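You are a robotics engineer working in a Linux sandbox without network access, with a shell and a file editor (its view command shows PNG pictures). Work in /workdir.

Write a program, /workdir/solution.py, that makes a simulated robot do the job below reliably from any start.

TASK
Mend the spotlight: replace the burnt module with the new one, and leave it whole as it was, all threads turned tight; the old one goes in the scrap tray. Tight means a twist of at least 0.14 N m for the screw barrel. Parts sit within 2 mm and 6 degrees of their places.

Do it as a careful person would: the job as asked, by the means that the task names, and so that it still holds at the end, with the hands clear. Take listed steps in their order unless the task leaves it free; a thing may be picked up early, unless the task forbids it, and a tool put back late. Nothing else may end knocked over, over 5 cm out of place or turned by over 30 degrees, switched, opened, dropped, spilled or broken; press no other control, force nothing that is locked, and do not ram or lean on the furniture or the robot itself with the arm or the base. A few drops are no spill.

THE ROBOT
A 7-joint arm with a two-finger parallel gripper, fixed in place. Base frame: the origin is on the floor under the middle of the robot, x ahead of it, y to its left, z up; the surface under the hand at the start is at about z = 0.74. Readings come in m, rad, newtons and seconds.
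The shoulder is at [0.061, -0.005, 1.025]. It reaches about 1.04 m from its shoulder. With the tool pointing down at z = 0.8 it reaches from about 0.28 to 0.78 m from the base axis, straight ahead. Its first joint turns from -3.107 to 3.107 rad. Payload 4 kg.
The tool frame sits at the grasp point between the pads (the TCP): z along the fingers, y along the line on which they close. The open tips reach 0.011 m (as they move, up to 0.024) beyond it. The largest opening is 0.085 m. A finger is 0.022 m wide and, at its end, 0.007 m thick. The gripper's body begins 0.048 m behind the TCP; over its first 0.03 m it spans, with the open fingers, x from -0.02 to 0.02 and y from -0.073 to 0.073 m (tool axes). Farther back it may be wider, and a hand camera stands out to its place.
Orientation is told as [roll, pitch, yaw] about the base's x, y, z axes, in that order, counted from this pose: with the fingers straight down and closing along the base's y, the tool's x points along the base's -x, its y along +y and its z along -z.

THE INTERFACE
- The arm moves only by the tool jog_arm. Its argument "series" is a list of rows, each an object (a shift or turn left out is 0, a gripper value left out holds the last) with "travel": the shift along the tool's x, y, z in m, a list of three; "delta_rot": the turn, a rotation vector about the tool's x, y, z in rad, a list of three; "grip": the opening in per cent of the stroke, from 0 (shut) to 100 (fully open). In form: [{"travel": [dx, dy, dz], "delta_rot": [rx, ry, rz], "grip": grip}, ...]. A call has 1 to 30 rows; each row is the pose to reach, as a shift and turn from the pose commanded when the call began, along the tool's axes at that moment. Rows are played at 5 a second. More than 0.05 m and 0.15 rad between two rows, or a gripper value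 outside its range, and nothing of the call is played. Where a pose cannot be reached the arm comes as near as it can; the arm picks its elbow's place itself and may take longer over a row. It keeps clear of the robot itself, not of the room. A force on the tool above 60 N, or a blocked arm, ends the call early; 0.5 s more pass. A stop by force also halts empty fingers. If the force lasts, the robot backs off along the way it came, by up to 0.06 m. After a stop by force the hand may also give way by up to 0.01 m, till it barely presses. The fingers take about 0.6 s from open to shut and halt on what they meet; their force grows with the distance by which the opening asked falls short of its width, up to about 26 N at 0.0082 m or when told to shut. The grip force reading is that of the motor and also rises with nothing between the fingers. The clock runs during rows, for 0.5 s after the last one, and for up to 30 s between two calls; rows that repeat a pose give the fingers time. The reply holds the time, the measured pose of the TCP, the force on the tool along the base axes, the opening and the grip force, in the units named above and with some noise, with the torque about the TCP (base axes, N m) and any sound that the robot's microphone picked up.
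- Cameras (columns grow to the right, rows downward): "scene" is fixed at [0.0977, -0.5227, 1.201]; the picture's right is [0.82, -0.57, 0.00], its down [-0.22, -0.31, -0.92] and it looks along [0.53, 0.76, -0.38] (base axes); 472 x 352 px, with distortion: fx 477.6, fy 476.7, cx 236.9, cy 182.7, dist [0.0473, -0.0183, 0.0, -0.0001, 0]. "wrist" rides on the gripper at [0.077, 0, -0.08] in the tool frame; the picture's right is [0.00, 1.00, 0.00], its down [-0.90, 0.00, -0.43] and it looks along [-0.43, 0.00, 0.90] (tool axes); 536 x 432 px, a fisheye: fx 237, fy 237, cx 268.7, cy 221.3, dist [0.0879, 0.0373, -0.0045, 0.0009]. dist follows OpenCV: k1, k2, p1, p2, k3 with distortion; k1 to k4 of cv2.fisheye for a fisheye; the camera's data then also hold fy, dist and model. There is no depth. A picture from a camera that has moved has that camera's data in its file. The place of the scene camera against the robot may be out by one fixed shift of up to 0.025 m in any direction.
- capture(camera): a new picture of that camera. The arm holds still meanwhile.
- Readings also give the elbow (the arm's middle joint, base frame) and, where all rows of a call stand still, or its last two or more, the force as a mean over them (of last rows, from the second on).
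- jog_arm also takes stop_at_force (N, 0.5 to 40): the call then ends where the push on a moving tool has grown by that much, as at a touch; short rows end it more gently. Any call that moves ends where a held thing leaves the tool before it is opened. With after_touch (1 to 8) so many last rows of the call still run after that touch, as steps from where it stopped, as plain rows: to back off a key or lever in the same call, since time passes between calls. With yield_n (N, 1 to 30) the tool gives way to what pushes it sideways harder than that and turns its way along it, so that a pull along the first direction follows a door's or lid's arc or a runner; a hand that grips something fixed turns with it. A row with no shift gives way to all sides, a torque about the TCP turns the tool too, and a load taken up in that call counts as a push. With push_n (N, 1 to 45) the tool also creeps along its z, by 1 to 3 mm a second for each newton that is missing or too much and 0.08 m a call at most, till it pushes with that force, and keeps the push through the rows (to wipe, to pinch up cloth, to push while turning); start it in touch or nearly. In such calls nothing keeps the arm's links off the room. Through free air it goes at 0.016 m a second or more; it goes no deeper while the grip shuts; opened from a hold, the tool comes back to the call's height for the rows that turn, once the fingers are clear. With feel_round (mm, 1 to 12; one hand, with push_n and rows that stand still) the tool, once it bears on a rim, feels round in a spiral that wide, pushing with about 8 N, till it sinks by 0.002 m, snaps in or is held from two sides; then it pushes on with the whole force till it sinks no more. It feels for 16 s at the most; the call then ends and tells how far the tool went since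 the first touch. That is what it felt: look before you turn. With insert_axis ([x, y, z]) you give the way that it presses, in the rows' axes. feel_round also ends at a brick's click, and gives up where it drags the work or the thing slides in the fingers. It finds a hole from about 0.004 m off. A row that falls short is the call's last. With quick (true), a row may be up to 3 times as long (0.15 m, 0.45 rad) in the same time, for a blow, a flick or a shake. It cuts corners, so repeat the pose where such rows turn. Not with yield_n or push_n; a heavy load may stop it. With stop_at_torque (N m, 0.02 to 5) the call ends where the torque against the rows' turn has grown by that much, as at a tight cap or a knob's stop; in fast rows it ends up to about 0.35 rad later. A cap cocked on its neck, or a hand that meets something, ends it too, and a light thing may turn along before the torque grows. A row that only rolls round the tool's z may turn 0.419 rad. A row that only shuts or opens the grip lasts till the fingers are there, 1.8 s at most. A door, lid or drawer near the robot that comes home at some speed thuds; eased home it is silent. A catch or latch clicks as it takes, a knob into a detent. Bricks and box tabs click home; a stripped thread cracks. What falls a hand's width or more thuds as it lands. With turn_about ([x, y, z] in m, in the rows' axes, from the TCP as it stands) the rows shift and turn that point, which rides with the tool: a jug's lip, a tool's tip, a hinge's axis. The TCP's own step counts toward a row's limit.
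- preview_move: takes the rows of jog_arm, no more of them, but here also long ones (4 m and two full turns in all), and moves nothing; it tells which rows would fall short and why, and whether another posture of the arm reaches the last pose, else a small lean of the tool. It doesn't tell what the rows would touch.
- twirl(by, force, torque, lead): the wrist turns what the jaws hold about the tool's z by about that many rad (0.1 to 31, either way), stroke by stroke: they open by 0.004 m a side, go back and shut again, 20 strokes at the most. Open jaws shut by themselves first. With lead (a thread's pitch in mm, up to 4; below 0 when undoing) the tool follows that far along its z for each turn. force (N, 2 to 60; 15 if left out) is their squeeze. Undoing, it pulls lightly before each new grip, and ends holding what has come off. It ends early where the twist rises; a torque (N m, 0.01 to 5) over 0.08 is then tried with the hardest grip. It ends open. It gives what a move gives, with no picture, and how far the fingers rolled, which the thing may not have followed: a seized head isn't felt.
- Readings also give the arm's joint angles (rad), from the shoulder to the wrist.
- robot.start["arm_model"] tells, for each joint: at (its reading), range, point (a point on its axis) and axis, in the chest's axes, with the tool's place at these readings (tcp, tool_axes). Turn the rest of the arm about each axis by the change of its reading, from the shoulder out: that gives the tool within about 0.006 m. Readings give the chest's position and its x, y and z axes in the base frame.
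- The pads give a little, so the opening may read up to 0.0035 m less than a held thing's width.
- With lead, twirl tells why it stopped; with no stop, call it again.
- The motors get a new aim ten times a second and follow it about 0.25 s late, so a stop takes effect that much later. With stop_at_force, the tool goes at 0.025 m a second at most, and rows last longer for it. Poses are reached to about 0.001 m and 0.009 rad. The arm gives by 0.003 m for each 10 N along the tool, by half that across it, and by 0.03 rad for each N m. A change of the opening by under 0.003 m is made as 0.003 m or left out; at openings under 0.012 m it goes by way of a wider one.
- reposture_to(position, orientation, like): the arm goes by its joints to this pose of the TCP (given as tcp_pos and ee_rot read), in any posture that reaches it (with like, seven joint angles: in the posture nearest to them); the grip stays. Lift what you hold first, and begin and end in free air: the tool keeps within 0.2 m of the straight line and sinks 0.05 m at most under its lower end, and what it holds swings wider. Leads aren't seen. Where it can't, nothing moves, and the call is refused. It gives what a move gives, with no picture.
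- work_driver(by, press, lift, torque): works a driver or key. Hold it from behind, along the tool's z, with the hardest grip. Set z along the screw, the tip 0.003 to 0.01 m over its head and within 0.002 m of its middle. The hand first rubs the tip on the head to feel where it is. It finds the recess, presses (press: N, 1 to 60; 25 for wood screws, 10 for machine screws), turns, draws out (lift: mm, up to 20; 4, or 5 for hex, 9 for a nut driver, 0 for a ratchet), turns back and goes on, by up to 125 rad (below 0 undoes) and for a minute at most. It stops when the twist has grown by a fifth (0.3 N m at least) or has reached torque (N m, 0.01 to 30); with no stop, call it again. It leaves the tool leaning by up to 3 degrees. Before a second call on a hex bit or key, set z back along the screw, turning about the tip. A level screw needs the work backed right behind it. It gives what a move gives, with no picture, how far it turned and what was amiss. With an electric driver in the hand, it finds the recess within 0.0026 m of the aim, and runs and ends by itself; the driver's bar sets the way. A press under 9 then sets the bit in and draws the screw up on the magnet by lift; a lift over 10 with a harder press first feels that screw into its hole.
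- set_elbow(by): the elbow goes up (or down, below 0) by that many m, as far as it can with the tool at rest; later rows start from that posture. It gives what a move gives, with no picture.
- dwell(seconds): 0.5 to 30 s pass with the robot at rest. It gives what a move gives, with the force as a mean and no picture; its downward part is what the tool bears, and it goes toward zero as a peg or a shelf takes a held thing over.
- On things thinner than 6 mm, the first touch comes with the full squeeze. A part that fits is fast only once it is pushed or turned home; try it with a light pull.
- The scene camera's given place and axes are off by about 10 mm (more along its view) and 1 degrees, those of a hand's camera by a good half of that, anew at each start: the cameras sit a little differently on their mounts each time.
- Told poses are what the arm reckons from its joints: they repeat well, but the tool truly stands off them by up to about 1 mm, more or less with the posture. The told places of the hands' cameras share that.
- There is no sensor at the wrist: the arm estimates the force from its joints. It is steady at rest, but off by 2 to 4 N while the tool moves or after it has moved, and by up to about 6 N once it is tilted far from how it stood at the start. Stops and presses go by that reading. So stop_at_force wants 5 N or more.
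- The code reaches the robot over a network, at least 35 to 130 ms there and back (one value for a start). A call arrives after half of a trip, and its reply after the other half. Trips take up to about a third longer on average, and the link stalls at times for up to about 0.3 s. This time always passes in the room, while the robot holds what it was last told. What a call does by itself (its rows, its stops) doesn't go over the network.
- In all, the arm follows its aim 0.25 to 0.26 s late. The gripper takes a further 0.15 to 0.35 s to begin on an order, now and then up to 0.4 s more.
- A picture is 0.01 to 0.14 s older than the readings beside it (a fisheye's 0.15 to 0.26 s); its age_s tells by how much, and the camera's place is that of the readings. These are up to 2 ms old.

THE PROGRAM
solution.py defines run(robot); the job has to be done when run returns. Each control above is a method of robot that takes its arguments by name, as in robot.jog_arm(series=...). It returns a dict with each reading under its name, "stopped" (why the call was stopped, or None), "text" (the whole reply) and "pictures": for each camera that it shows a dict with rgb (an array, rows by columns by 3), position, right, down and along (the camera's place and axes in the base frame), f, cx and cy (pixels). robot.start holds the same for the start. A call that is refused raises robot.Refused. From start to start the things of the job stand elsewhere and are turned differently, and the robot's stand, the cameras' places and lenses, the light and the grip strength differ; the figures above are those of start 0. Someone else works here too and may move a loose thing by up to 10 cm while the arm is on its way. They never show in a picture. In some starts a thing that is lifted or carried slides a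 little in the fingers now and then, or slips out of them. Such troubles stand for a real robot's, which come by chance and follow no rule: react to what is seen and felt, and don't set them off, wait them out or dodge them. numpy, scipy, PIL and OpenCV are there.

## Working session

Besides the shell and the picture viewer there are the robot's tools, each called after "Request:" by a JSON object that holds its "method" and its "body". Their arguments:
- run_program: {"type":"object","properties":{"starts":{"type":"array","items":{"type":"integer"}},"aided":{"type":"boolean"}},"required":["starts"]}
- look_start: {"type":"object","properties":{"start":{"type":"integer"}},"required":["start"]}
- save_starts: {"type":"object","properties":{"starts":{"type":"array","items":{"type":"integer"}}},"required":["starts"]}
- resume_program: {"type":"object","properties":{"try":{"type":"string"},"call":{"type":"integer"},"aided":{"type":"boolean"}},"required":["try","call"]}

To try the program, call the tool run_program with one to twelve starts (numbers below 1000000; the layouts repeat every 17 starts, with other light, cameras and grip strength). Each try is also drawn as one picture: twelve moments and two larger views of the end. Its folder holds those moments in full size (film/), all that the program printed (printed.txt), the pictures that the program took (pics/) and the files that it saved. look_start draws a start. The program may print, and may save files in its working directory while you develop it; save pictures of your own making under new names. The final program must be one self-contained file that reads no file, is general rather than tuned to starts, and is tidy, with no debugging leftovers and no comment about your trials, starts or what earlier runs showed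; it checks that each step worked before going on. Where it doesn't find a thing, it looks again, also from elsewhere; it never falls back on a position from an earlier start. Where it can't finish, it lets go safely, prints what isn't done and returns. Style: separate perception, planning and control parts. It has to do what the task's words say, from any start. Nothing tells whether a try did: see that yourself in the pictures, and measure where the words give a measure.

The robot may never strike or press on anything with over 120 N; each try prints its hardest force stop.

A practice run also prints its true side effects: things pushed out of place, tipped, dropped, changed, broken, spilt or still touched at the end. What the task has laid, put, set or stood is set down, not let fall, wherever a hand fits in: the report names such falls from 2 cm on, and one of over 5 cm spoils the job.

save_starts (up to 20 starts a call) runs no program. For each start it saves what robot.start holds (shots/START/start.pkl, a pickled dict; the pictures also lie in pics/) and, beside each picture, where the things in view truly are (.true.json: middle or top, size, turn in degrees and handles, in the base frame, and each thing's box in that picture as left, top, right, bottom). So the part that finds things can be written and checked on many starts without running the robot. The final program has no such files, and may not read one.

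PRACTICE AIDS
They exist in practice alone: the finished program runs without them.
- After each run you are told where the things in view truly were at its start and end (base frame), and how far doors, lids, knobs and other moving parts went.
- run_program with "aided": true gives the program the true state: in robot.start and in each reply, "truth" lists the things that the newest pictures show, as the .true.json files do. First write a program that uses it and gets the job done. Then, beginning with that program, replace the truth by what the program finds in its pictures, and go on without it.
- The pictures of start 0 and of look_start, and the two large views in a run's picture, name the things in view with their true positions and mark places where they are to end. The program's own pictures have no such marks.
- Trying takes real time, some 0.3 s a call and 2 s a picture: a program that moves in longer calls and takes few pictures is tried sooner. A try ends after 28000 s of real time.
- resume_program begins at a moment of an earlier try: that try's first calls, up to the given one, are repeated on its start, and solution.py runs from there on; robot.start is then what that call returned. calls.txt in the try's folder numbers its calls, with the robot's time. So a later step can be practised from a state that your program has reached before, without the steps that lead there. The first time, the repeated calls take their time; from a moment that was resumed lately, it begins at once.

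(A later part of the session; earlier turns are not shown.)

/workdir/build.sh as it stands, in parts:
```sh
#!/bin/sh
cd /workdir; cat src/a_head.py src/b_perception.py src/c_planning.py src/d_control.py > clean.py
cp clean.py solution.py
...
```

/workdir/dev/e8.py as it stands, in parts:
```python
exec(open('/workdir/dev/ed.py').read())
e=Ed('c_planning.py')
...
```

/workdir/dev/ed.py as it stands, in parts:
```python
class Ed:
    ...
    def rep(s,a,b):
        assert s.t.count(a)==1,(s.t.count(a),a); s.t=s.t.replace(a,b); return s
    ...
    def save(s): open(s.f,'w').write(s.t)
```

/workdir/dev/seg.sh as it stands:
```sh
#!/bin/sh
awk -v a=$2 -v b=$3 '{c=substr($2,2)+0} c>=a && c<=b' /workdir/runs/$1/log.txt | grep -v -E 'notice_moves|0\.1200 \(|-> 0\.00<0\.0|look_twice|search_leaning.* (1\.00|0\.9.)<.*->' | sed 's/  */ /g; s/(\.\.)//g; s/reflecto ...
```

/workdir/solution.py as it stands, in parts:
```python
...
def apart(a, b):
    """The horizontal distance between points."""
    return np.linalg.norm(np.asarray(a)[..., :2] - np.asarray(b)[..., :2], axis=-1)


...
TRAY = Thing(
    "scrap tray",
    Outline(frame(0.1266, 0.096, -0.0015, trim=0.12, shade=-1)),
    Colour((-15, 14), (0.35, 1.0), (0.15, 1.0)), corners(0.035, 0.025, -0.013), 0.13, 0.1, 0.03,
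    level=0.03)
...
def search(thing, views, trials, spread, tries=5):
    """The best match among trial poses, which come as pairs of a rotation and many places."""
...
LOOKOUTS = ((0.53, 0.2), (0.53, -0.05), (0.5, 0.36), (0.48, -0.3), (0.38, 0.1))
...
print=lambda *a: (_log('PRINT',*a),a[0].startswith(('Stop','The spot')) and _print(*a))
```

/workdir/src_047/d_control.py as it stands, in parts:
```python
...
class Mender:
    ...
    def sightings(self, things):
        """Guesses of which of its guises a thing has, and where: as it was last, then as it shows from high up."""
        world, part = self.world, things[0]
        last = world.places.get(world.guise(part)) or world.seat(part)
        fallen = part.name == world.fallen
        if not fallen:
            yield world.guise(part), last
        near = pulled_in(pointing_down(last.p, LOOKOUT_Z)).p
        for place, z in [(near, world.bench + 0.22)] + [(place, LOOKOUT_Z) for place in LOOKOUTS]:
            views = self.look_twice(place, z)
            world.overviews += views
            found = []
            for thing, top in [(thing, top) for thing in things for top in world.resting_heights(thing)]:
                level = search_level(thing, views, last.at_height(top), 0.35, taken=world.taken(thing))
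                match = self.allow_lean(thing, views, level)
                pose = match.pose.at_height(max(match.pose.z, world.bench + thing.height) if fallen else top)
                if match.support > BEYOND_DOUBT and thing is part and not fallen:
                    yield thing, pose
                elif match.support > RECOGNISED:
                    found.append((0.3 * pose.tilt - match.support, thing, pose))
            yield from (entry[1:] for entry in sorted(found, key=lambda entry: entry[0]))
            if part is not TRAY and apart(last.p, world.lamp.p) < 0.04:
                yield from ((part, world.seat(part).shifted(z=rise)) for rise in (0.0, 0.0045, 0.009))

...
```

```bash
cd /workdir && dev/seg.sh 047_start129 90 122 150 | head -70
```

```text
 157.8 c90 . dwell [494. 204.3 892.8] [-0.002, 0.0, -1.571] F [0.2, 0.0, -1.6] w 0.0 29.0 
 157.8 c91 !! DROP lens step 1 from [0.494 0.2043 0.8928] ([0.589, 0.181, 0.854], 10) lamp [0.5912 0.18 ]
 157.8 c91 !! RAISE park forced drop of the lens
 157.8 c91 PRINT Trying again: forced drop of the lens.
 157.8 c91 > recover 
 159.5 c92 . dwell [494. 204.3 892.8] [-0.002, 0.0, -1.571] F [0.3, -0.1, -1.6] w 0.0 28.8 
 160.9 c93 . {} [494. 204.3 892.8] [-0.002, 0.0, -1.571] F [0.1, -0.2, -1.5] w 0.0399 0.0 
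 164.1 c96 fit barrel (v21) <446.3 155.7 805.7 y-90.0 t0.0> -> 0.99<446.4 155.5 805.4 y-90.0 t0.0>
 164.1 c96 > fetch lens
 164.1 c96 > pick lens
 164.1 c96 > locate lens
 167.8 c100 = search_level lens (v22 v23) <494.0 204.3 753.1 y-90.0 t0.0> 0.3500 -> 0.41<729.8 215.4 764.8 y-90.0 t0.0>
 167.8 c100 = search_leaning lens (v22 v23) 0.41<729.8 215.4 764.8 y-90.0 t0.0> -> 0.41<729.8 215.4 764.8 y-90.0 t0.0>
 167.8 c100 = search_level lens (v22 v23) <494.0 204.3 771.0 y-90.0 t0.0> 0.3500 -> 0.36<724.3 217.0 771.5 y-90.0 t0.0>
 167.8 c100 = search_leaning lens (v22 v23) 0.36<724.3 217.0 771.5 y-90.0 t0.0> -> 0.36<724.3 217.0 771.5 y-90.0 t0.0>
 167.8 c100 = search_level lens (v22 v23) <494.0 204.3 753.1 y-90.0 t0.0> 0.3500 -> 0.32<715.9 317.8 770.4 y-89.9 t0.0>
 167.8 c100 = search_leaning lens (v22 v23) 0.32<715.9 317.8 770.4 y-89.9 t0.0> -> 0.32<715.9 317.8 770.4 y-89.9 t0.0>
 167.8 c100 = search_level lens (v22 v23) <494.0 204.3 771.0 y-90.0 t0.0> 0.3500 -> 0.33<717.6 217.0 774.4 y-90.0 t0.0>
 167.8 c100 = search_leaning lens (v22 v23) 0.33<717.6 217.0 774.4 y-90.0 t0.0> -> 0.33<717.6 217.0 774.4 y-90.0 t0.0>
 176.3 c105 = search_level lens (v24 v25) <494.0 204.3 753.1 y-90.0 t0.0> 0.3500 -> 0.46<725.3 317.6 770.8 y-90.0 t0.0>
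 176.3 c105 = search_leaning lens (v24 v25) 0.46<725.3 317.6 770.8 y-90.0 t0.0> -> 0.46<725.3 317.6 770.8 y-90.0 t0.0>
 176.3 c105 = search_level lens (v24 v25) <494.0 204.3 771.0 y-90.0 t0.0> 0.3500 -> 0.47<721.8 317.4 778.7 y-90.0 t0.0>
 176.3 c105 = search_leaning lens (v24 v25) 0.47<721.8 317.4 778.7 y-90.0 t0.0> -> 0.47<721.8 317.4 778.7 y-90.0 t0.0>
 176.3 c105 = search_level lens (v24 v25) <494.0 204.3 753.1 y-90.0 t0.0> 0.3500 -> 0.42<763.0 -0.1 752.3 y-90.0 t0.0>
 176.3 c105 = search_leaning lens (v24 v25) 0.42<763.0 -0.1 752.3 y-90.0 t0.0> -> 0.42<763.0 -0.1 752.3 y-90.0 t0.0>
 176.3 c105 = search_level lens (v24 v25) <494.0 204.3 771.0 y-90.0 t0.0> 0.3500 -> 0.39<722.2 317.5 781.1 y-90.0 t0.0>
 176.3 c105 = search_leaning lens (v24 v25) 0.39<722.2 317.5 781.1 y-90.0 t0.0> -> 0.39<722.2 317.5 781.1 y-90.0 t0.0>
 183.8 c109 = search_level lens (v26 v27) <494.0 204.3 753.1 y-90.0 t0.0> 0.3500 -> 0.09<842.5 139.7 745.1 y-90.0 t0.0>
 183.8 c109 = search_leaning lens (v26 v27) 0.09<842.5 139.7 745.1 y-90.0 t0.0> -> 0.09<842.5 139.7 745.1 y-90.0 t0.0>
 183.8 c109 = search_level lens (v26 v27) <494.0 204.3 771.0 y-90.0 t0.0> 0.3500 -> 0.29<832.0 142.8 759.6 y-90.0 t0.0>
 183.8 c109 = search_leaning lens (v26 v27) 0.29<832.0 142.8 759.6 y-90.0 t0.0> -> 0.29<832.0 142.8 759.6 y-90.0 t0.0>
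 183.8 c109 = search_level lens (v26 v27) <494.0 204.3 753.1 y-90.0 t0.0> 0.3500 -> 0.07<833.5 135.7 757.8 y-90.0 t0.0>
 183.8 c109 = search_leaning lens (v26 v27) 0.07<833.5 135.7 757.8 y-90.0 t0.0> -> 0.07<833.5 135.7 757.8 y-90.0 t0.0>
 183.8 c109 = search_level lens (v26 v27) <494.0 204.3 771.0 y-90.0 t0.0> 0.3500 -> 0.07<831.6 132.3 764.0 y-90.0 t0.0>
 183.8 c109 = search_leaning lens (v26 v27) 0.07<831.6 132.3 764.0 y-90.0 t0.0> -> 0.07<831.6 132.3 764.0 y-90.0 t0.0>
 191.5 c113 = search_level lens (v28 v29) <494.0 204.3 753.1 y-90.0 t0.0> 0.3500 -> 0.39<721.4 315.2 761.6 y-90.0 t0.0>
 191.5 c113 = search_leaning lens (v28 v29) 0.39<721.4 315.2 761.6 y-90.0 t0.0> -> 0.39<721.4 315.2 761.6 y-90.0 t0.0>
 191.5 c113 = search_level lens (v28 v29) <494.0 204.3 771.0 y-90.0 t0.0> 0.3500 -> 0.41<715.2 318.5 772.3 y-90.0 t0.0>
 191.5 c113 = search_leaning lens (v28 v29) 0.41<715.2 318.5 772.3 y-90.0 t0.0> -> 0.41<715.2 318.5 772.3 y-90.0 t0.0>
 191.5 c113 = search_level lens (v28 v29) <494.0 204.3 753.1 y-90.0 t0.0> 0.3500 -> 0.38<723.3 314.2 762.8 y-90.0 t0.0>
 191.5 c113 = search_leaning lens (v28 v29) 0.38<723.3 314.2 762.8 y-90.0 t0.0> -> 0.38<723.3 314.2 762.8 y-90.0 t0.0>
 191.5 c113 = search_level lens (v28 v29) <494.0 204.3 771.0 y-90.0 t0.0> 0.3500 -> 0.41<717.4 317.4 773.2 y-90.0 t0.0>
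 191.5 c113 = search_leaning lens (v28 v29) 0.41<717.4 317.4 773.2 y-90.0 t0.0> -> 0.41<717.4 317.4 773.2 y-90.0 t0.0>
 201.3 c117 = search_level lens (v30 v31) <494.0 204.3 753.1 y-90.0 t0.0> 0.3500 -> 0.00<734.6 -23.8 753.1 y-90.0 t0.0>
 201.3 c117 = search_leaning lens (v30 v31) 0.00<734.6 -23.8 753.1 y-90.0 t0.0> -> 0.00<734.6 -23.8 753.1 y-90.0 t0.0>
 201.3 c117 = search_level lens (v30 v31) <494.0 204.3 771.0 y-90.0 t0.0> 0.3500 -> 0.00<723.3 -31.5 771.0 y-90.0 t0.0>
 201.3 c117 = search_leaning lens (v30 v31) 0.00<723.3 -31.5 771.0 y-90.0 t0.0> -> 0.00<723.3 -31.5 771.0 y-90.0 t0.0>
 201.3 c117 = search_level lens (v30 v31) <494.0 204.3 753.1 y-90.0 t0.0> 0.3500 -> 0.00<738.1 -19.7 753.1 y-90.0 t0.0>
 201.3 c117 = search_leaning lens (v30 v31) 0.00<738.1 -19.7 753.1 y-90.0 t0.0> -> 0.00<738.1 -19.7 753.1 y-90.0 t0.0>
 201.3 c117 = search_level lens (v30 v31) <494.0 204.3 771.0 y-90.0 t0.0> 0.3500 -> 0.00<747.1 2.7 771.0 y-90.0 t0.0>
 201.3 c117 = search_leaning lens (v30 v31) 0.00<747.1 2.7 771.0 y-90.0 t0.0> -> 0.00<747.1 2.7 771.0 y-90.0 t0.0>
 208.1 c121 = search_level lens (v32 v33) <494.0 204.3 753.1 y-90.0 t0.0> 0.3500 -> 0.42<732.4 218.1 762.9 y-90.0 t0.0>
 208.1 c121 = search_leaning lens (v32 v33) 0.42<732.4 218.1 762.9 y-90.0 t0.0> -> 0.42<732.4 218.1 762.9 y-90.0 t0.0>
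 208.1 c121 = search_level lens (v32 v33) <494.0 204.3 771.0 y-90.0 t0.0> 0.3500 -> 0.41<725.1 217.7 771.5 y-90.0 t0.0>
 208.1 c121 = search_leaning lens (v32 v33) 0.41<725.1 217.7 771.5 y-90.0 t0.0> -> 0.41<725.1 217.7 771.5 y-90.0 t0.0>
 208.1 c121 = search_level lens (v32 v33) <494.0 204.3 753.1 y-90.0 t0.0> 0.3500 -> 0.36<725.8 217.2 764.4 y-90.0 t0.0>
 208.1 c121 = search_leaning lens (v32 v33) 0.36<725.8 217.2 764.4 y-90.0 t0.0> -> 0.36<725.8 217.2 764.4 y-90.0 t0.0>
 208.1 c121 = search_level lens (v32 v33) <494.0 204.3 771.0 y-90.0 t0.0> 0.3500 -> 0.34<717.9 216.6 773.7 y-90.0 t0.0>
 208.1 c121 = search_leaning lens (v32 v33) 0.34<717.9 216.6 773.7 y-90.0 t0.0> -> 0.34<717.9 216.6 773.7 y-90.0 t0.0>
 208.1 c121 !! RAISE locate the lens is nowhere in sight and in reach
 208.1 c121 PRINT Stopping: the lens is nowhere in sight and in reach.
 208.1 c121 > give_up 
 208.1 c121 > recover 
 212.4 c122 . dwell [ 380.3 65.1 1079.6] [-0.002, 0.0, -1.571] F [-1.3, -0.6, -0.9] w 0.0399 0.1 
```

```bash
cd /workdir && python3 - <<'E'
exec(open('/workdir/dev/ed.py').read())
Ed('d_control.py').rep("""            if part is not TRAY and apart(last.p, world.lamp.p) < 0.04:
""","""            if part is not TRAY and (apart(last.p, world.lamp.p) < 0.05 or fallen and place is LOOKOUTS[-1]):
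""").save()
E
./build.sh final; awk 'length>120{print FILENAME": "FNR": "length}' solution.py; python3 -m pyflakes solution.py 2>&1 | head; python3 - <<'E'
import ast,re,collections
s=open('/workdir/solution.py').read(); t=ast.parse(s)
names=[]
for n in ast.walk(t):
    if isinstance(n,(ast.FunctionDef,ast.ClassDef)): names.append(n.name)
for n in t.body:
    if isinstance(n,ast.Assign): names+= [x.id for x in n.targets if isinstance(x,ast.Name)]
print([n for n in names if len(re.findall(r'\b'+n+r'\b',s))<2])
print([l for l in s.splitlines() if re.search(r'open\(|truth|trial run|start \d|debug|pickle',l)])
E
rm -rf src_048; cp -r src src_048; md5sum solution.py
```

```text
1599 solution.py
python3.13: No module named pyflakes
['run', '__matmul__']
[]
1dacfc233351ffca6539fdb99bbe73f9  solution.py
```

Request:
{"method": "run_program", "body": {"starts": [207,208,209,210,211,212,213,214,215,216,217,218]}}

```text
start 207: the program ran to its end; ended at 522 s after 361 calls; force stops 0; side effects: none; picture: runs/048_start207/film.png
truly, at the start (base frame, m): module middle [0.652, 0.28, 0.759], turned -90.0 degrees; frosted lens middle [0.692, 0.08, 0.852], turned -90.0 degrees; screw barrel middle [0.692, 0.08, 0.829], turned -90.0 degrees; scrap tray top [0.63, -0.174, 0.744], turned -61.0 degrees
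truly, at the end (base frame, m): frosted lens middle [0.693, 0.079, 0.852], turned -79.0 degrees; screw barrel middle [0.692, 0.08, 0.829], turned -89.0 degrees; burnt module middle [0.63, -0.175, 0.745], turned -90.0 degrees; scrap tray top [0.63, -0.174, 0.744], turned -61.0 degrees; spotlight body middle [0.692, 0.08, 0.784], turned -91.0 degrees; leaflet middle [0.917, 0.137, 0.873], turned -81.0 degrees
The screw barrel stalls at a twist of 0.39 N m.
The spotlight is mended and tight, and the burnt module is in the scrap tray.

start 208: the program ran to its end; ended at 714 s after 439 calls; force stops 0; side effects: none; picture: runs/048_start208/film.png
truly, at the start (base frame, m): module middle [0.602, 0.33, 0.759], turned -90.0 degrees; frosted lens middle [0.642, 0.13, 0.852], turned -90.0 degrees; screw barrel middle [0.642, 0.13, 0.829], turned -90.0 degrees; scrap tray top [0.612, -0.052, 0.744], turned -99.0 degrees
truly, at the end (base frame, m): frosted lens middle [0.643, 0.13, 0.852], turned -90.0 degrees; screw barrel middle [0.642, 0.13, 0.829], turned -91.0 degrees; burnt module middle [0.613, -0.053, 0.745], turned -90.0 degrees; scrap tray top [0.612, -0.052, 0.744], turned -99.0 degrees; spotlight body middle [0.642, 0.13, 0.784], turned -91.0 degrees; scrap tray middle [0.612, -0.052, 0.755], turned -99.0 degrees; leaflet middle [0.875, 0.213, 0.873], turned -75.0 degrees
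Trying again: a move ended early (stopped in row 5: the held thing left the tool).
The reflector cup is overturned and has to be righted.
The reflector cup is overturned and has to be righted.
Trying again: a move ended early (stopped in row 5: the held thing left the tool).
The screw barrel stalls at a twist of 0.44 N m.
The spotlight is mended and tight, and the burnt module is in the scrap tray.

start 209: the program ran to its end; ended at 552 s after 364 calls; force stops 0; side effects: none; picture: runs/048_start209/film.png
truly, at the start (base frame, m): module middle [0.602, 0.38, 0.759], turned -90.0 degrees; frosted lens middle [0.642, 0.18, 0.852], turned -90.0 degrees; screw barrel middle [0.642, 0.18, 0.829], turned -90.0 degrees; scrap tray top [0.607, -0.08, 0.744], turned -124.0 degrees; spotlight body middle [0.642, 0.18, 0.784], turned -90.0 degrees
truly, at the end (base frame, m): frosted lens middle [0.642, 0.18, 0.852], turned -86.0 degrees; screw barrel middle [0.642, 0.18, 0.829], turned -91.0 degrees; burnt module middle [0.607, -0.079, 0.745], turned -89.0 degrees; scrap tray top [0.607, -0.08, 0.744], turned -124.0 degrees; spotlight body middle [0.642, 0.18, 0.784], turned -91.0 degrees; scrap tray middle [0.607, -0.08, 0.755], turned -124.0 degrees; leaflet middle [0.869, 0.056, 0.873], turned -81.0 degrees
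The screw barrel stalls at a twist of 0.44 N m.
The spotlight is mended and tight, and the burnt module is in the scrap tray.

start 210: the program ran to its end; ended at 524 s after 354 calls; force stops 0; side effects: none; picture: runs/048_start210/film.png
truly, at the start (base frame, m): module middle [0.602, 0.38, 0.759], turned -90.0 degrees; frosted lens middle [0.642, 0.18, 0.852], turned -90.0 degrees; screw barrel middle [0.642, 0.18, 0.829], turned -90.0 degrees; scrap tray top [0.65, 0.024, 0.744], turned -91.0 degrees; spotlight body middle [0.642, 0.18, 0.784], turned -90.0 degrees; scrap tray middle [0.65, 0.024, 0.755], turned -91.0 degrees
truly, at the end (base frame, m): frosted lens middle [0.642, 0.18, 0.852], turned -91.0 degrees; screw barrel middle [0.642, 0.18, 0.829], turned -90.0 degrees; burnt module middle [0.65, 0.024, 0.745], turned -90.0 degrees; scrap tray top [0.65, 0.024, 0.744], turned -91.0 degrees; spotlight body middle [0.642, 0.18, 0.784], turned -91.0 degrees; scrap tray middle [0.65, 0.024, 0.755], turned -91.0 degrees; leaflet middle [0.89, 0.114, 0.873], turned -85.0 degrees
The screw barrel stalls at a twist of 0.59 N m.
The spotlight is mended and tight, and the burnt module is in the scrap tray.

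start 211: the program ran to its end; ended at 534 s after 377 calls; force stops 0; side effects: none; picture: runs/048_start211/film.png
truly, at the start (base frame, m): module middle [0.652, 0.43, 0.759], turned -90.0 degrees; frosted lens middle [0.692, 0.23, 0.852], turned -90.0 degrees; screw barrel middle [0.692, 0.23, 0.829], turned -90.0 degrees; scrap tray top [0.66, 0.014, 0.744], turned -69.0 degrees; spotlight body middle [0.692, 0.23, 0.784], turned -90.0 degrees
truly, at the end (base frame, m): frosted lens middle [0.692, 0.23, 0.852], turned -91.0 degrees; screw barrel middle [0.692, 0.23, 0.829], turned -90.0 degrees; burnt module middle [0.66, 0.014, 0.745], turned -89.0 degrees; scrap tray top [0.66, 0.014, 0.744], turned -69.0 degrees; spotlight body middle [0.692, 0.23, 0.784], turned -91.0 degrees; scrap tray middle [0.66, 0.014, 0.755], turned -69.0 degrees; leaflet middle [0.901, 0.344, 0.873], turned -78.0 degrees
The screw barrel stalls at a twist of 0.37 N m.
The spotlight is mended and tight, and the burnt module is in the scrap tray.

start 212: the program ran to its end; ended at 537 s after 358 calls; force stops 0; side effects: none; picture: runs/048_start212/film.png
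truly, at the start (base frame, m): module middle [0.602, 0.331, 0.759], turned -89.0 degrees; frosted lens middle [0.642, 0.13, 0.852], turned -90.0 degrees; screw barrel middle [0.642, 0.13, 0.829], turned -90.0 degrees; scrap tray top [0.753, -0.115, 0.744], turned -91.0 degrees; bulb body middle [0.602, -0.362, 0.78], turned 0.0 degrees; bulb body middle [0.602, -0.44, 0.78], turned 0.0 degrees
truly, at the end (base frame, m): frosted lens middle [0.642, 0.13, 0.852], turned -87.0 degrees; screw barrel middle [0.642, 0.13, 0.829], turned -89.0 degrees; spotlight body middle [0.642, 0.13, 0.784], turned -91.0 degrees; leaflet middle [0.855, 0.206, 0.873], turned -101.0 degrees
The screw barrel stalls at a twist of 0.40 N m.
The spotlight is mended and tight, and the burnt module is in the scrap tray.

start 213: the program ran to its end; ended at 525 s after 359 calls; force stops 0; side effects: none; picture: runs/048_start213/film.png
truly, at the start (base frame, m): module middle [0.652, 0.28, 0.759], turned -90.0 degrees; frosted lens middle [0.692, 0.08, 0.852], turned -90.0 degrees; screw barrel middle [0.692, 0.08, 0.829], turned -90.0 degrees; scrap tray top [0.7, -0.128, 0.744], turned -128.0 degrees; spotlight body middle [0.692, 0.08, 0.784], turned -90.0 degrees
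truly, at the end (base frame, m): frosted lens middle [0.691, 0.08, 0.852], turned -90.0 degrees; screw barrel middle [0.692, 0.08, 0.829], turned -91.0 degrees; burnt module middle [0.7, -0.128, 0.745], turned -90.0 degrees; scrap tray top [0.7, -0.128, 0.744], turned -128.0 degrees; spotlight body middle [0.692, 0.08, 0.784], turned -91.0 degrees; scrap tray middle [0.7, -0.128, 0.755], turned -128.0 degrees
The screw barrel stalls at a twist of 0.43 N m.
The spotlight is mended and tight, and the burnt module is in the scrap tray.

start 214: the program ran to its end; ended at 536 s after 354 calls; force stops 0; side effects: none; picture: runs/048_start214/film.png
truly, at the start (base frame, m): module middle [0.552, 0.38, 0.759], turned -90.0 degrees; frosted lens middle [0.592, 0.18, 0.852], turned -90.0 degrees; screw barrel middle [0.592, 0.18, 0.829], turned -90.0 degrees; scrap tray top [0.552, -0.05, 0.744], turned -63.0 degrees; bulb body middle [0.552, -0.312, 0.78], turned 0.0 degrees; scrap tray middle [0.552, -0.05, 0.755], turned -63.0 degrees; bulb body middle [0.552, -0.39, 0.78], turned 0.0 degrees; bulb driver middle [0.637, -0.312, 0.761], turned -90.0 degrees; bulb driver middle [0.637, -0.39, 0.761], turned -90.0 degrees; bulb body middle [0.552, -0.468, 0.78], turned 0.0 degrees
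truly, at the end (base frame, m): frosted lens middle [0.592, 0.18, 0.852], turned -91.0 degrees; screw barrel middle [0.592, 0.18, 0.829], turned -90.0 degrees; burnt module middle [0.552, -0.051, 0.745], turned -90.0 degrees; scrap tray top [0.552, -0.05, 0.744], turned -63.0 degrees; spotlight body middle [0.592, 0.18, 0.784], turned -91.0 degrees; leaflet middle [0.805, 0.17, 0.873], turned -87.0 degrees; scrap tray middle [0.552, -0.05, 0.755], turned -63.0 degrees
The screw barrel stalls at a twist of 0.49 N m.
The spotlight is mended and tight, and the burnt module is in the scrap tray.

start 215: the program ran to its end; ended at 522 s after 357 calls; force stops 0; side effects: none; picture: runs/048_start215/film.png
truly, at the start (base frame, m): module middle [0.602, 0.38, 0.759], turned -90.0 degrees; frosted lens middle [0.642, 0.18, 0.852], turned -90.0 degrees; screw barrel middle [0.642, 0.18, 0.829], turned -90.0 degrees; scrap tray top [0.654, -0.078, 0.744], turned -98.0 degrees; spotlight body middle [0.642, 0.18, 0.784], turned -90.0 degrees
truly, at the end (base frame, m): frosted lens middle [0.642, 0.18, 0.852], turned -82.0 degrees; screw barrel middle [0.642, 0.18, 0.829], turned -90.0 degrees; burnt module middle [0.654, -0.078, 0.745], turned -90.0 degrees; scrap tray top [0.654, -0.078, 0.744], turned -98.0 degrees; spotlight body middle [0.642, 0.18, 0.784], turned -91.0 degrees; scrap tray middle [0.654, -0.078, 0.755], turned -98.0 degrees; leaflet middle [0.898, 0.06, 0.873], turned -94.0 degrees
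The screw barrel stalls at a twist of 0.48 N m.
The spotlight is mended and tight, and the burnt module is in the scrap tray.

start 216: the program ran to its end; ended at 503 s after 354 calls; force stops 0; side effects: none; picture: runs/048_start216/film.png
truly, at the start (base frame, m): module middle [0.602, 0.33, 0.759], turned -90.0 degrees; frosted lens middle [0.642, 0.13, 0.852], turned -90.0 degrees; screw barrel middle [0.642, 0.13, 0.829], turned -90.0 degrees; scrap tray top [0.665, -0.04, 0.744], turned -100.0 degrees; spotlight body middle [0.642, 0.13, 0.784], turned -90.0 degrees; scrap tray middle [0.665, -0.04, 0.755], turned -100.0 degrees; leaflet middle [0.918, 0.134, 0.873], turned -73.0 degrees
truly, at the end (base frame, m): frosted lens middle [0.641, 0.13, 0.852], turned -91.0 degrees; screw barrel middle [0.642, 0.13, 0.829], turned -90.0 degrees; burnt module middle [0.665, -0.04, 0.745], turned -90.0 degrees; scrap tray top [0.665, -0.04, 0.744], turned -100.0 degrees; spotlight body middle [0.642, 0.13, 0.784], turned -91.0 degrees; scrap tray middle [0.665, -0.04, 0.755], turned -100.0 degrees; leaflet middle [0.918, 0.134, 0.873], turned -73.0 degrees
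The screw barrel stalls at a twist of 0.39 N m.
The spotlight is mended and tight, and the burnt module is in the scrap tray.

start 217: the program ran to its end; ended at 514 s after 367 calls; force stops 0; side effects: none; picture: runs/048_start217/film.png
truly, at the start (base frame, m): module middle [0.652, 0.38, 0.759], turned -90.0 degrees; frosted lens middle [0.692, 0.18, 0.852], turned -90.0 degrees; screw barrel middle [0.692, 0.18, 0.829], turned -90.0 degrees; scrap tray top [0.749, -0.014, 0.744], turned -85.0 degrees
truly, at the end (base frame, m): frosted lens middle [0.691, 0.18, 0.852], turned -89.0 degrees; screw barrel middle [0.692, 0.18, 0.829], turned -90.0 degrees; burnt module middle [0.751, -0.015, 0.745], turned -90.0 degrees; scrap tray top [0.749, -0.014, 0.744], turned -85.0 degrees; spotlight body middle [0.692, 0.18, 0.784], turned -91.0 degrees; scrap tray middle [0.749, -0.014, 0.755], turned -85.0 degrees
The screw barrel stalls at a twist of 0.44 N m.
The spotlight is mended and tight, and the burnt module is in the scrap tray.

start 218: the program ran to its end; ended at 546 s after 359 calls; force stops 0; side effects: none; picture: runs/048_start218/film.png
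truly, at the start (base frame, m): module middle [0.702, 0.28, 0.759], turned -90.0 degrees; frosted lens middle [0.742, 0.08, 0.852], turned -90.0 degrees; screw barrel middle [0.742, 0.08, 0.829], turned -90.0 degrees; scrap tray top [0.734, -0.188, 0.744], turned -82.0 degrees; spotlight body middle [0.742, 0.08, 0.784], turned -90.0 degrees
truly, at the end (base frame, m): frosted lens middle [0.741, 0.08, 0.852], turned -90.0 degrees; screw barrel middle [0.742, 0.08, 0.829], turned -91.0 degrees; burnt module middle [0.734, -0.187, 0.745], turned -90.0 degrees; scrap tray top [0.734, -0.188, 0.744], turned -82.0 degrees; spotlight body middle [0.742, 0.08, 0.784], turned -91.0 degrees
The screw barrel stalls at a twist of 0.59 N m.
The spotlight is mended and tight, and the burnt module is in the scrap tray.
```

View /workdir/runs/048_start212/film.png

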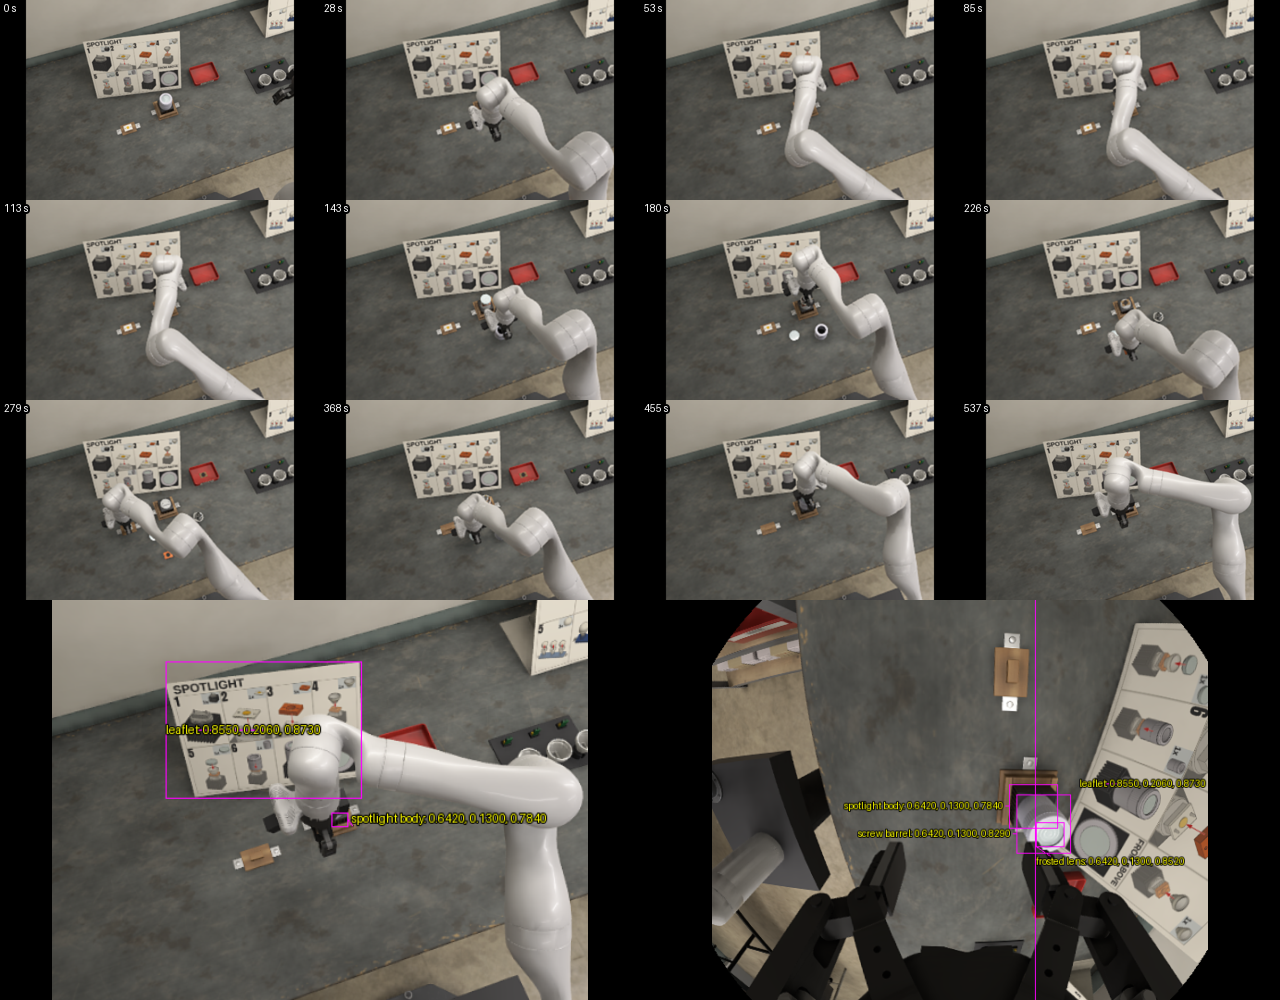

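```bash
cd /workdir && ls runs/048_start208 runs/048_start208/pics | head -20; ls runs/048_start208/pics | wc -l; ls runs/048_start212/pics | tail -6; grep -n -i -E 'left the tool|thud' runs/048_start208/calls.txt | cut -c1-220; sed -n 100,104p runs/048_start208/calls.txt | cut -c1-200
```

```text
runs/048_start208:
calls.txt
film
film.png
pics
printed.txt
solution.py

runs/048_start208/pics:
000_scene.json
000_scene.png
000_wrist.json
000_wrist.png
005_wrist.json
005_wrist.png
007_wrist.json
007_wrist.png
009_wrist.json
009_wrist.png
012_wrist.json
248
397_wrist.json
397_wrist.png
399_wrist.json
399_wrist.png
400_wrist.json
400_wrist.png
100 161.5 s jog_arm
101 162.3 s jog_arm
102 162.4 s capture
103 163.6 s jog_arm
104 165.2 s jog_arm
```

```bash
cd /workdir && python3 - <<'E'
import glob,cv2,numpy as np
ims=[]
for s in range(207,219):
    f=sorted(glob.glob(f'runs/048_start{s}/pics/*_wrist.png'))[-1]
    im=cv2.resize(cv2.imread(f)[20:330,100:440],None,fx=.8,fy=.8); cv2.putText(im,str(s),(5,20),0,0.6,(0,255,255),2); ims.append(im)
cv2.imwrite('v/a.png',np.vstack([np.hstack(ims[i:i+4]) for i in range(0,12,4)]))
fs=sorted(glob.glob('runs/048_start208/pics/*_wrist.png')); print(len(fs))
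ims=[]
for f in fs[18:]:
    im=cv2.resize(cv2.imread(f)[60:400,110:430],(100,106),interpolation=cv2.INTER_AREA); cv2.putText(im,f.split('/')[-1][:3],(2,12),0,0.4,(0,255,255),1); ims.append(im)
while len(ims)%15: ims.append(ims[0]*0)
cv2.imwrite('v/b.png',np.vstack([np.hstack(ims[i:i+15]) for i in range(0,len(ims),15)]))
E
```

```text
123
```

View /workdir/v/a.png

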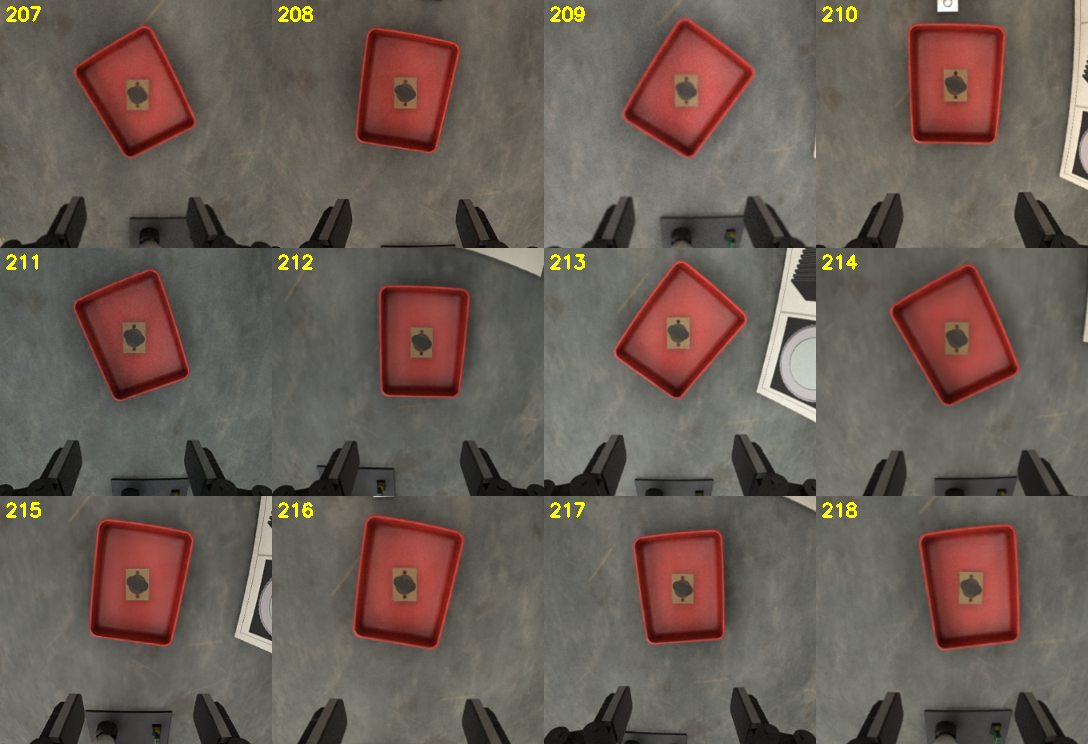

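View /workdir/v/b.png

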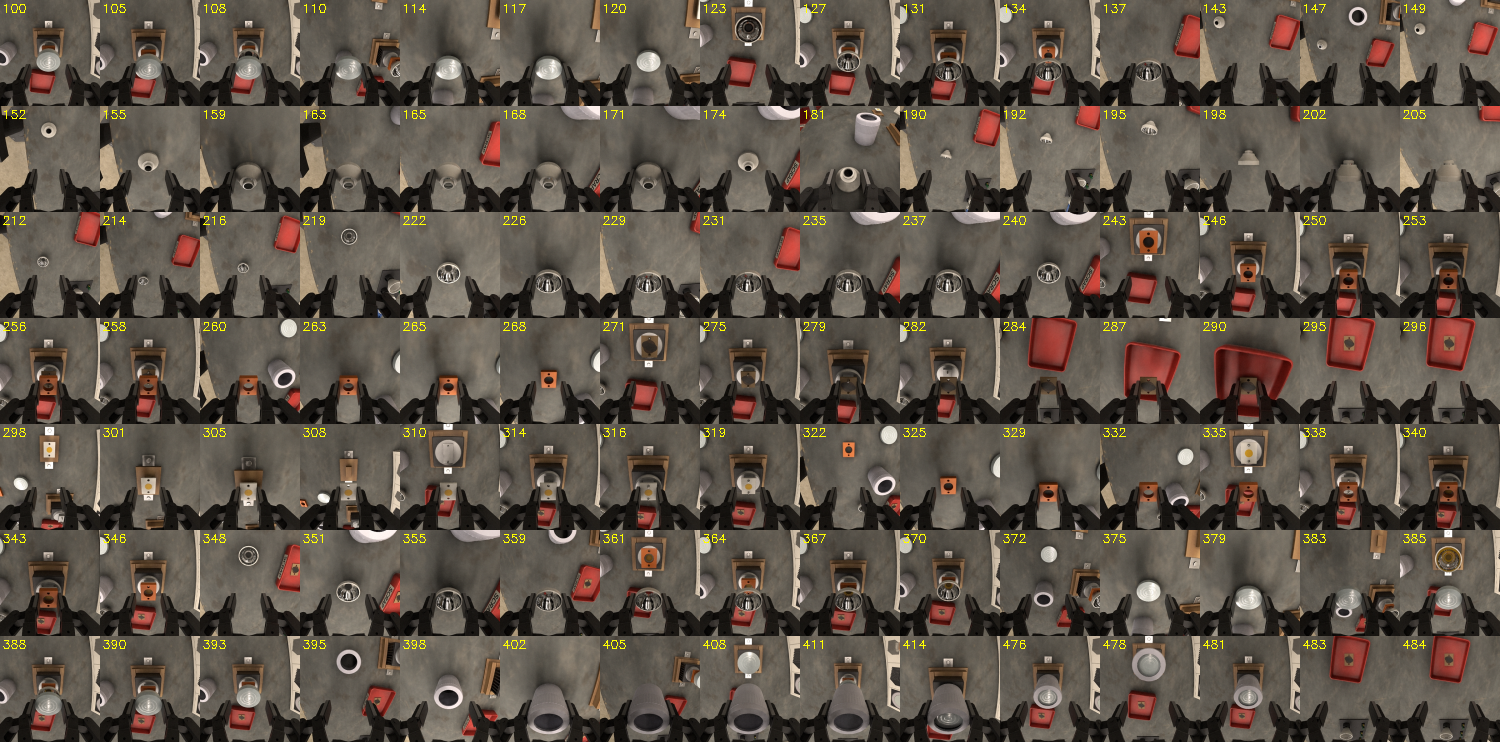

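Request:
{"method": "run_program", "body": {"starts": [219,220,221,222,223,224,225,226,227,228,229,230]}}

```text
start 219: the program ran to its end; ended at 521 s after 368 calls; force stops 0; side effects: none; picture: runs/049_start219/film.png
truly, at the start (base frame, m): module middle [0.652, 0.43, 0.759], turned -90.0 degrees; frosted lens middle [0.692, 0.23, 0.852], turned -90.0 degrees; screw barrel middle [0.692, 0.23, 0.829], turned -90.0 degrees; scrap tray top [0.603, 0.049, 0.744], turned -111.0 degrees; scrap tray middle [0.603, 0.049, 0.755], turned -111.0 degrees; spotlight body middle [0.692, 0.23, 0.784], turned -90.0 degrees
truly, at the end (base frame, m): frosted lens middle [0.691, 0.23, 0.852], turned -90.0 degrees; screw barrel middle [0.692, 0.23, 0.829], turned -91.0 degrees; burnt module middle [0.604, 0.048, 0.745], turned -89.0 degrees; scrap tray top [0.604, 0.05, 0.744], turned -111.0 degrees; spotlight body middle [0.692, 0.23, 0.784], turned -91.0 degrees; scrap tray middle [0.604, 0.05, 0.755], turned -111.0 degrees
The screw barrel stalls at a twist of 0.50 N m.
The spotlight is mended and tight, and the burnt module is in the scrap tray.

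start 220: the program ran to its end; ended at 502 s after 355 calls; force stops 0; side effects: none; picture: runs/049_start220/film.png
truly, at the start (base frame, m): module middle [0.652, 0.38, 0.759], turned -90.0 degrees; frosted lens middle [0.692, 0.18, 0.852], turned -90.0 degrees; screw barrel middle [0.692, 0.18, 0.829], turned -90.0 degrees; scrap tray top [0.585, -0.062, 0.744], turned -123.0 degrees
truly, at the end (base frame, m): frosted lens middle [0.691, 0.18, 0.852], turned -89.0 degrees; screw barrel middle [0.692, 0.18, 0.829], turned -88.0 degrees; burnt module middle [0.586, -0.062, 0.745], turned -90.0 degrees; scrap tray top [0.585, -0.062, 0.744], turned -123.0 degrees; spotlight body middle [0.692, 0.18, 0.784], turned -91.0 degrees; scrap tray middle [0.585, -0.062, 0.755], turned -123.0 degrees
The screw barrel stalls at a twist of 0.39 N m.
The spotlight is mended and tight, and the burnt module is in the scrap tray.

start 221: the program ran to its end; ended at 519 s after 354 calls; force stops 0; side effects: none; picture: runs/049_start221/film.png
truly, at the start (base frame, m): module middle [0.602, 0.33, 0.759], turned -90.0 degrees; frosted lens middle [0.642, 0.13, 0.852], turned -90.0 degrees; screw barrel middle [0.642, 0.13, 0.829], turned -90.0 degrees; scrap tray top [0.549, -0.117, 0.744], turned -114.0 degrees; scrap tray middle [0.549, -0.117, 0.755], turned -114.0 degrees; spotlight body middle [0.642, 0.13, 0.784], turned -90.0 degrees
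truly, at the end (base frame, m): frosted lens middle [0.643, 0.13, 0.852], turned -89.0 degrees; screw barrel middle [0.642, 0.13, 0.829], turned -91.0 degrees; burnt module middle [0.549, -0.117, 0.745], turned -90.0 degrees; scrap tray top [0.549, -0.117, 0.744], turned -114.0 degrees; spotlight body middle [0.642, 0.13, 0.784], turned -91.0 degrees; leaflet middle [0.851, 0.18, 0.873], turned -94.0 degrees; scrap tray middle [0.549, -0.117, 0.755], turned -114.0 degrees
The screw barrel stalls at a twist of 0.47 N m.
The spotlight is mended and tight, and the burnt module is in the scrap tray.

start 222: the program ran to its end; ended at 528 s after 359 calls; force stops 0; side effects: none; picture: runs/049_start222/film.png
truly, at the start (base frame, m): module middle [0.702, 0.23, 0.759], turned -90.0 degrees; frosted lens middle [0.742, 0.03, 0.852], turned -90.0 degrees; screw barrel middle [0.742, 0.03, 0.829], turned -90.0 degrees; scrap tray top [0.642, -0.238, 0.744], turned -128.0 degrees; scrap tray middle [0.642, -0.238, 0.755], turned -128.0 degrees; bulb body middle [0.702, -0.462, 0.78], turned 0.0 degrees
truly, at the end (base frame, m): frosted lens middle [0.742, 0.03, 0.852], turned -90.0 degrees; screw barrel middle [0.742, 0.03, 0.829], turned -89.0 degrees; burnt module middle [0.642, -0.238, 0.745], turned -90.0 degrees; scrap tray top [0.642, -0.239, 0.744], turned -128.0 degrees; spotlight body middle [0.742, 0.03, 0.784], turned -91.0 degrees
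The screw barrel stalls at a twist of 0.41 N m.
The spotlight is mended and tight, and the burnt module is in the scrap tray.

start 223: the program ran to its end; ended at 500 s after 354 calls; force stops 0; side effects: none; picture: runs/049_start223/film.png
truly, at the start (base frame, m): module middle [0.552, 0.28, 0.759], turned -90.0 degrees; frosted lens middle [0.592, 0.08, 0.852], turned -90.0 degrees; screw barrel middle [0.592, 0.08, 0.829], turned -90.0 degrees; scrap tray top [0.573, -0.159, 0.744], turned -129.0 degrees; spotlight body middle [0.592, 0.08, 0.784], turned -90.0 degrees
truly, at the end (base frame, m): frosted lens middle [0.591, 0.081, 0.852], turned -90.0 degrees; screw barrel middle [0.592, 0.08, 0.829], turned -89.0 degrees; burnt module middle [0.573, -0.159, 0.745], turned -90.0 degrees; scrap tray top [0.574, -0.159, 0.744], turned -129.0 degrees; spotlight body middle [0.592, 0.08, 0.784], turned -91.0 degrees; leaflet middle [0.785, 0.174, 0.873], turned -77.0 degrees; scrap tray middle [0.574, -0.159, 0.755], turned -129.0 degrees
The screw barrel stalls at a twist of 0.45 N m.
The spotlight is mended and tight, and the burnt module is in the scrap tray.

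start 224: the program ran to its end; ended at 547 s after 384 calls; force stops 0; side effects: none; picture: runs/049_start224/film.png
truly, at the start (base frame, m): module middle [0.652, 0.28, 0.759], turned -90.0 degrees; frosted lens middle [0.692, 0.08, 0.852], turned -90.0 degrees; screw barrel middle [0.692, 0.08, 0.829], turned -90.0 degrees; scrap tray top [0.63, -0.174, 0.744], turned -61.0 degrees; spotlight body middle [0.692, 0.08, 0.784], turned -90.0 degrees
truly, at the end (base frame, m): frosted lens middle [0.691, 0.08, 0.852], turned -94.0 degrees; screw barrel middle [0.692, 0.08, 0.829], turned -89.0 degrees; burnt module middle [0.629, -0.175, 0.745], turned -90.0 degrees; scrap tray top [0.629, -0.175, 0.744], turned -61.0 degrees; spotlight body middle [0.692, 0.08, 0.784], turned -91.0 degrees; leaflet middle [0.917, 0.137, 0.873], turned -81.0 degrees
Trying again: a move ended early (stopped in row 11: the held thing left the tool).
The screw barrel stalls at a twist of 0.44 N m.
The spotlight is mended and tight, and the burnt module is in the scrap tray.

start 225: the program ran to its end; ended at 498 s after 354 calls; force stops 0; side effects: none; picture: runs/049_start225/film.png
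truly, at the start (base frame, m): module middle [0.602, 0.33, 0.759], turned -90.0 degrees; frosted lens middle [0.642, 0.13, 0.852], turned -90.0 degrees; screw barrel middle [0.642, 0.13, 0.829], turned -90.0 degrees; scrap tray top [0.612, -0.051, 0.744], turned -99.0 degrees
truly, at the end (base frame, m): frosted lens middle [0.641, 0.131, 0.852], turned -86.0 degrees; screw barrel middle [0.642, 0.13, 0.829], turned -90.0 degrees; burnt module middle [0.612, -0.05, 0.745], turned -90.0 degrees; scrap tray top [0.612, -0.051, 0.744], turned -99.0 degrees; spotlight body middle [0.642, 0.13, 0.784], turned -91.0 degrees; scrap tray middle [0.612, -0.051, 0.755], turned -99.0 degrees; leaflet middle [0.875, 0.213, 0.873], turned -75.0 degrees
The screw barrel stalls at a twist of 0.64 N m.
The spotlight is mended and tight, and the burnt module is in the scrap tray.

start 226: the program ran to its end; ended at 511 s after 354 calls; force stops 0; side effects: none; picture: runs/049_start226/film.png
truly, at the start (base frame, m): module middle [0.602, 0.38, 0.759], turned -90.0 degrees; frosted lens middle [0.642, 0.18, 0.852], turned -90.0 degrees; screw barrel middle [0.642, 0.18, 0.829], turned -90.0 degrees; scrap tray top [0.607, -0.08, 0.744], turned -124.0 degrees; spotlight body middle [0.642, 0.18, 0.784], turned -90.0 degrees; scrap tray middle [0.607, -0.08, 0.755], turned -124.0 degrees
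truly, at the end (base frame, m): frosted lens middle [0.642, 0.18, 0.852], turned -94.0 degrees; screw barrel middle [0.642, 0.18, 0.829], turned -91.0 degrees; burnt module middle [0.607, -0.08, 0.745], turned -90.0 degrees; scrap tray top [0.607, -0.08, 0.744], turned -124.0 degrees; spotlight body middle [0.642, 0.18, 0.784], turned -91.0 degrees; scrap tray middle [0.607, -0.08, 0.755], turned -124.0 degrees; leaflet middle [0.869, 0.056, 0.873], turned -81.0 degrees
The screw barrel stalls at a twist of 0.44 N m.
The spotlight is mended and tight, and the burnt module is in the scrap tray.

start 227: the program ran to its end; ended at 524 s after 360 calls; force stops 0; side effects: none; picture: runs/049_start227/film.png
truly, at the start (base frame, m): module middle [0.602, 0.38, 0.759], turned -90.0 degrees; frosted lens middle [0.642, 0.18, 0.852], turned -90.0 degrees; screw barrel middle [0.642, 0.18, 0.829], turned -90.0 degrees; scrap tray top [0.65, 0.024, 0.744], turned -91.0 degrees; spotlight body middle [0.642, 0.18, 0.784], turned -90.0 degrees; scrap tray middle [0.65, 0.024, 0.755], turned -91.0 degrees
truly, at the end (base frame, m): frosted lens middle [0.641, 0.181, 0.852], turned -91.0 degrees; screw barrel middle [0.642, 0.18, 0.829], turned -89.0 degrees; burnt module middle [0.65, 0.024, 0.745], turned -90.0 degrees; scrap tray top [0.651, 0.024, 0.744], turned -91.0 degrees; spotlight body middle [0.642, 0.18, 0.784], turned -91.0 degrees; scrap tray middle [0.651, 0.024, 0.755], turned -91.0 degrees; leaflet middle [0.89, 0.114, 0.873], turned -85.0 degrees
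The screw barrel stalls at a twist of 0.51 N m.
The spotlight is mended and tight, and the burnt module is in the scrap tray.

start 228: the program ran to its end; ended at 546 s after 383 calls; force stops 0; side effects: none; picture: runs/049_start228/film.png
truly, at the start (base frame, m): module middle [0.652, 0.43, 0.759], turned -90.0 degrees; frosted lens middle [0.692, 0.23, 0.852], turned -90.0 degrees; screw barrel middle [0.692, 0.23, 0.829], turned -90.0 degrees; scrap tray top [0.66, 0.014, 0.744], turned -69.0 degrees
truly, at the end (base frame, m): frosted lens middle [0.691, 0.23, 0.852], turned -91.0 degrees; screw barrel middle [0.692, 0.23, 0.829], turned -86.0 degrees; burnt module middle [0.661, 0.015, 0.745], turned -90.0 degrees; scrap tray top [0.66, 0.014, 0.744], turned -69.0 degrees; spotlight body middle [0.692, 0.23, 0.784], turned -91.0 degrees; scrap tray middle [0.66, 0.014, 0.755], turned -69.0 degrees; leaflet middle [0.901, 0.344, 0.873], turned -78.0 degrees
Trying again: a move ended early (stopped in row 12: the held thing left the tool).
The screw barrel stalls at a twist of 0.34 N m.
The spotlight is mended and tight, and the burnt module is in the scrap tray.

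start 229: the program ran to its end; ended at 516 s after 359 calls; force stops 0; side effects: none; picture: runs/049_start229/film.png
truly, at the start (base frame, m): module middle [0.602, 0.331, 0.759], turned -89.0 degrees; frosted lens middle [0.642, 0.13, 0.852], turned -90.0 degrees; screw barrel middle [0.642, 0.13, 0.829], turned -90.0 degrees; scrap tray top [0.753, -0.115, 0.744], turned -91.0 degrees
truly, at the end (base frame, m): frosted lens middle [0.642, 0.13, 0.852], turned -84.0 degrees; screw barrel middle [0.642, 0.13, 0.829], turned -89.0 degrees; burnt module middle [0.753, -0.116, 0.745], turned -90.0 degrees; spotlight body middle [0.642, 0.13, 0.784], turned -91.0 degrees; leaflet middle [0.855, 0.206, 0.873], turned -101.0 degrees
The screw barrel stalls at a twist of 0.59 N m.
The spotlight is mended and tight, and the burnt module is in the scrap tray.

start 230: the program ran to its end; ended at 515 s after 364 calls; force stops 0; side effects: none; picture: runs/049_start230/film.png
truly, at the start (base frame, m): module middle [0.652, 0.28, 0.759], turned -90.0 degrees; frosted lens middle [0.692, 0.08, 0.852], turned -90.0 degrees; screw barrel middle [0.692, 0.08, 0.829], turned -90.0 degrees; scrap tray top [0.7, -0.128, 0.744], turned -128.0 degrees; spotlight body middle [0.692, 0.08, 0.784], turned -90.0 degrees
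truly, at the end (base frame, m): frosted lens middle [0.692, 0.08, 0.852], turned -89.0 degrees; screw barrel middle [0.692, 0.08, 0.829], turned -89.0 degrees; burnt module middle [0.7, -0.128, 0.745], turned -90.0 degrees; scrap tray top [0.701, -0.128, 0.744], turned -128.0 degrees; spotlight body middle [0.692, 0.08, 0.784], turned -91.0 degrees; scrap tray middle [0.701, -0.128, 0.755], turned -128.0 degrees
The screw barrel stalls at a twist of 0.47 N m.
The spotlight is mended and tight, and the burnt module is in the scrap tray.
```

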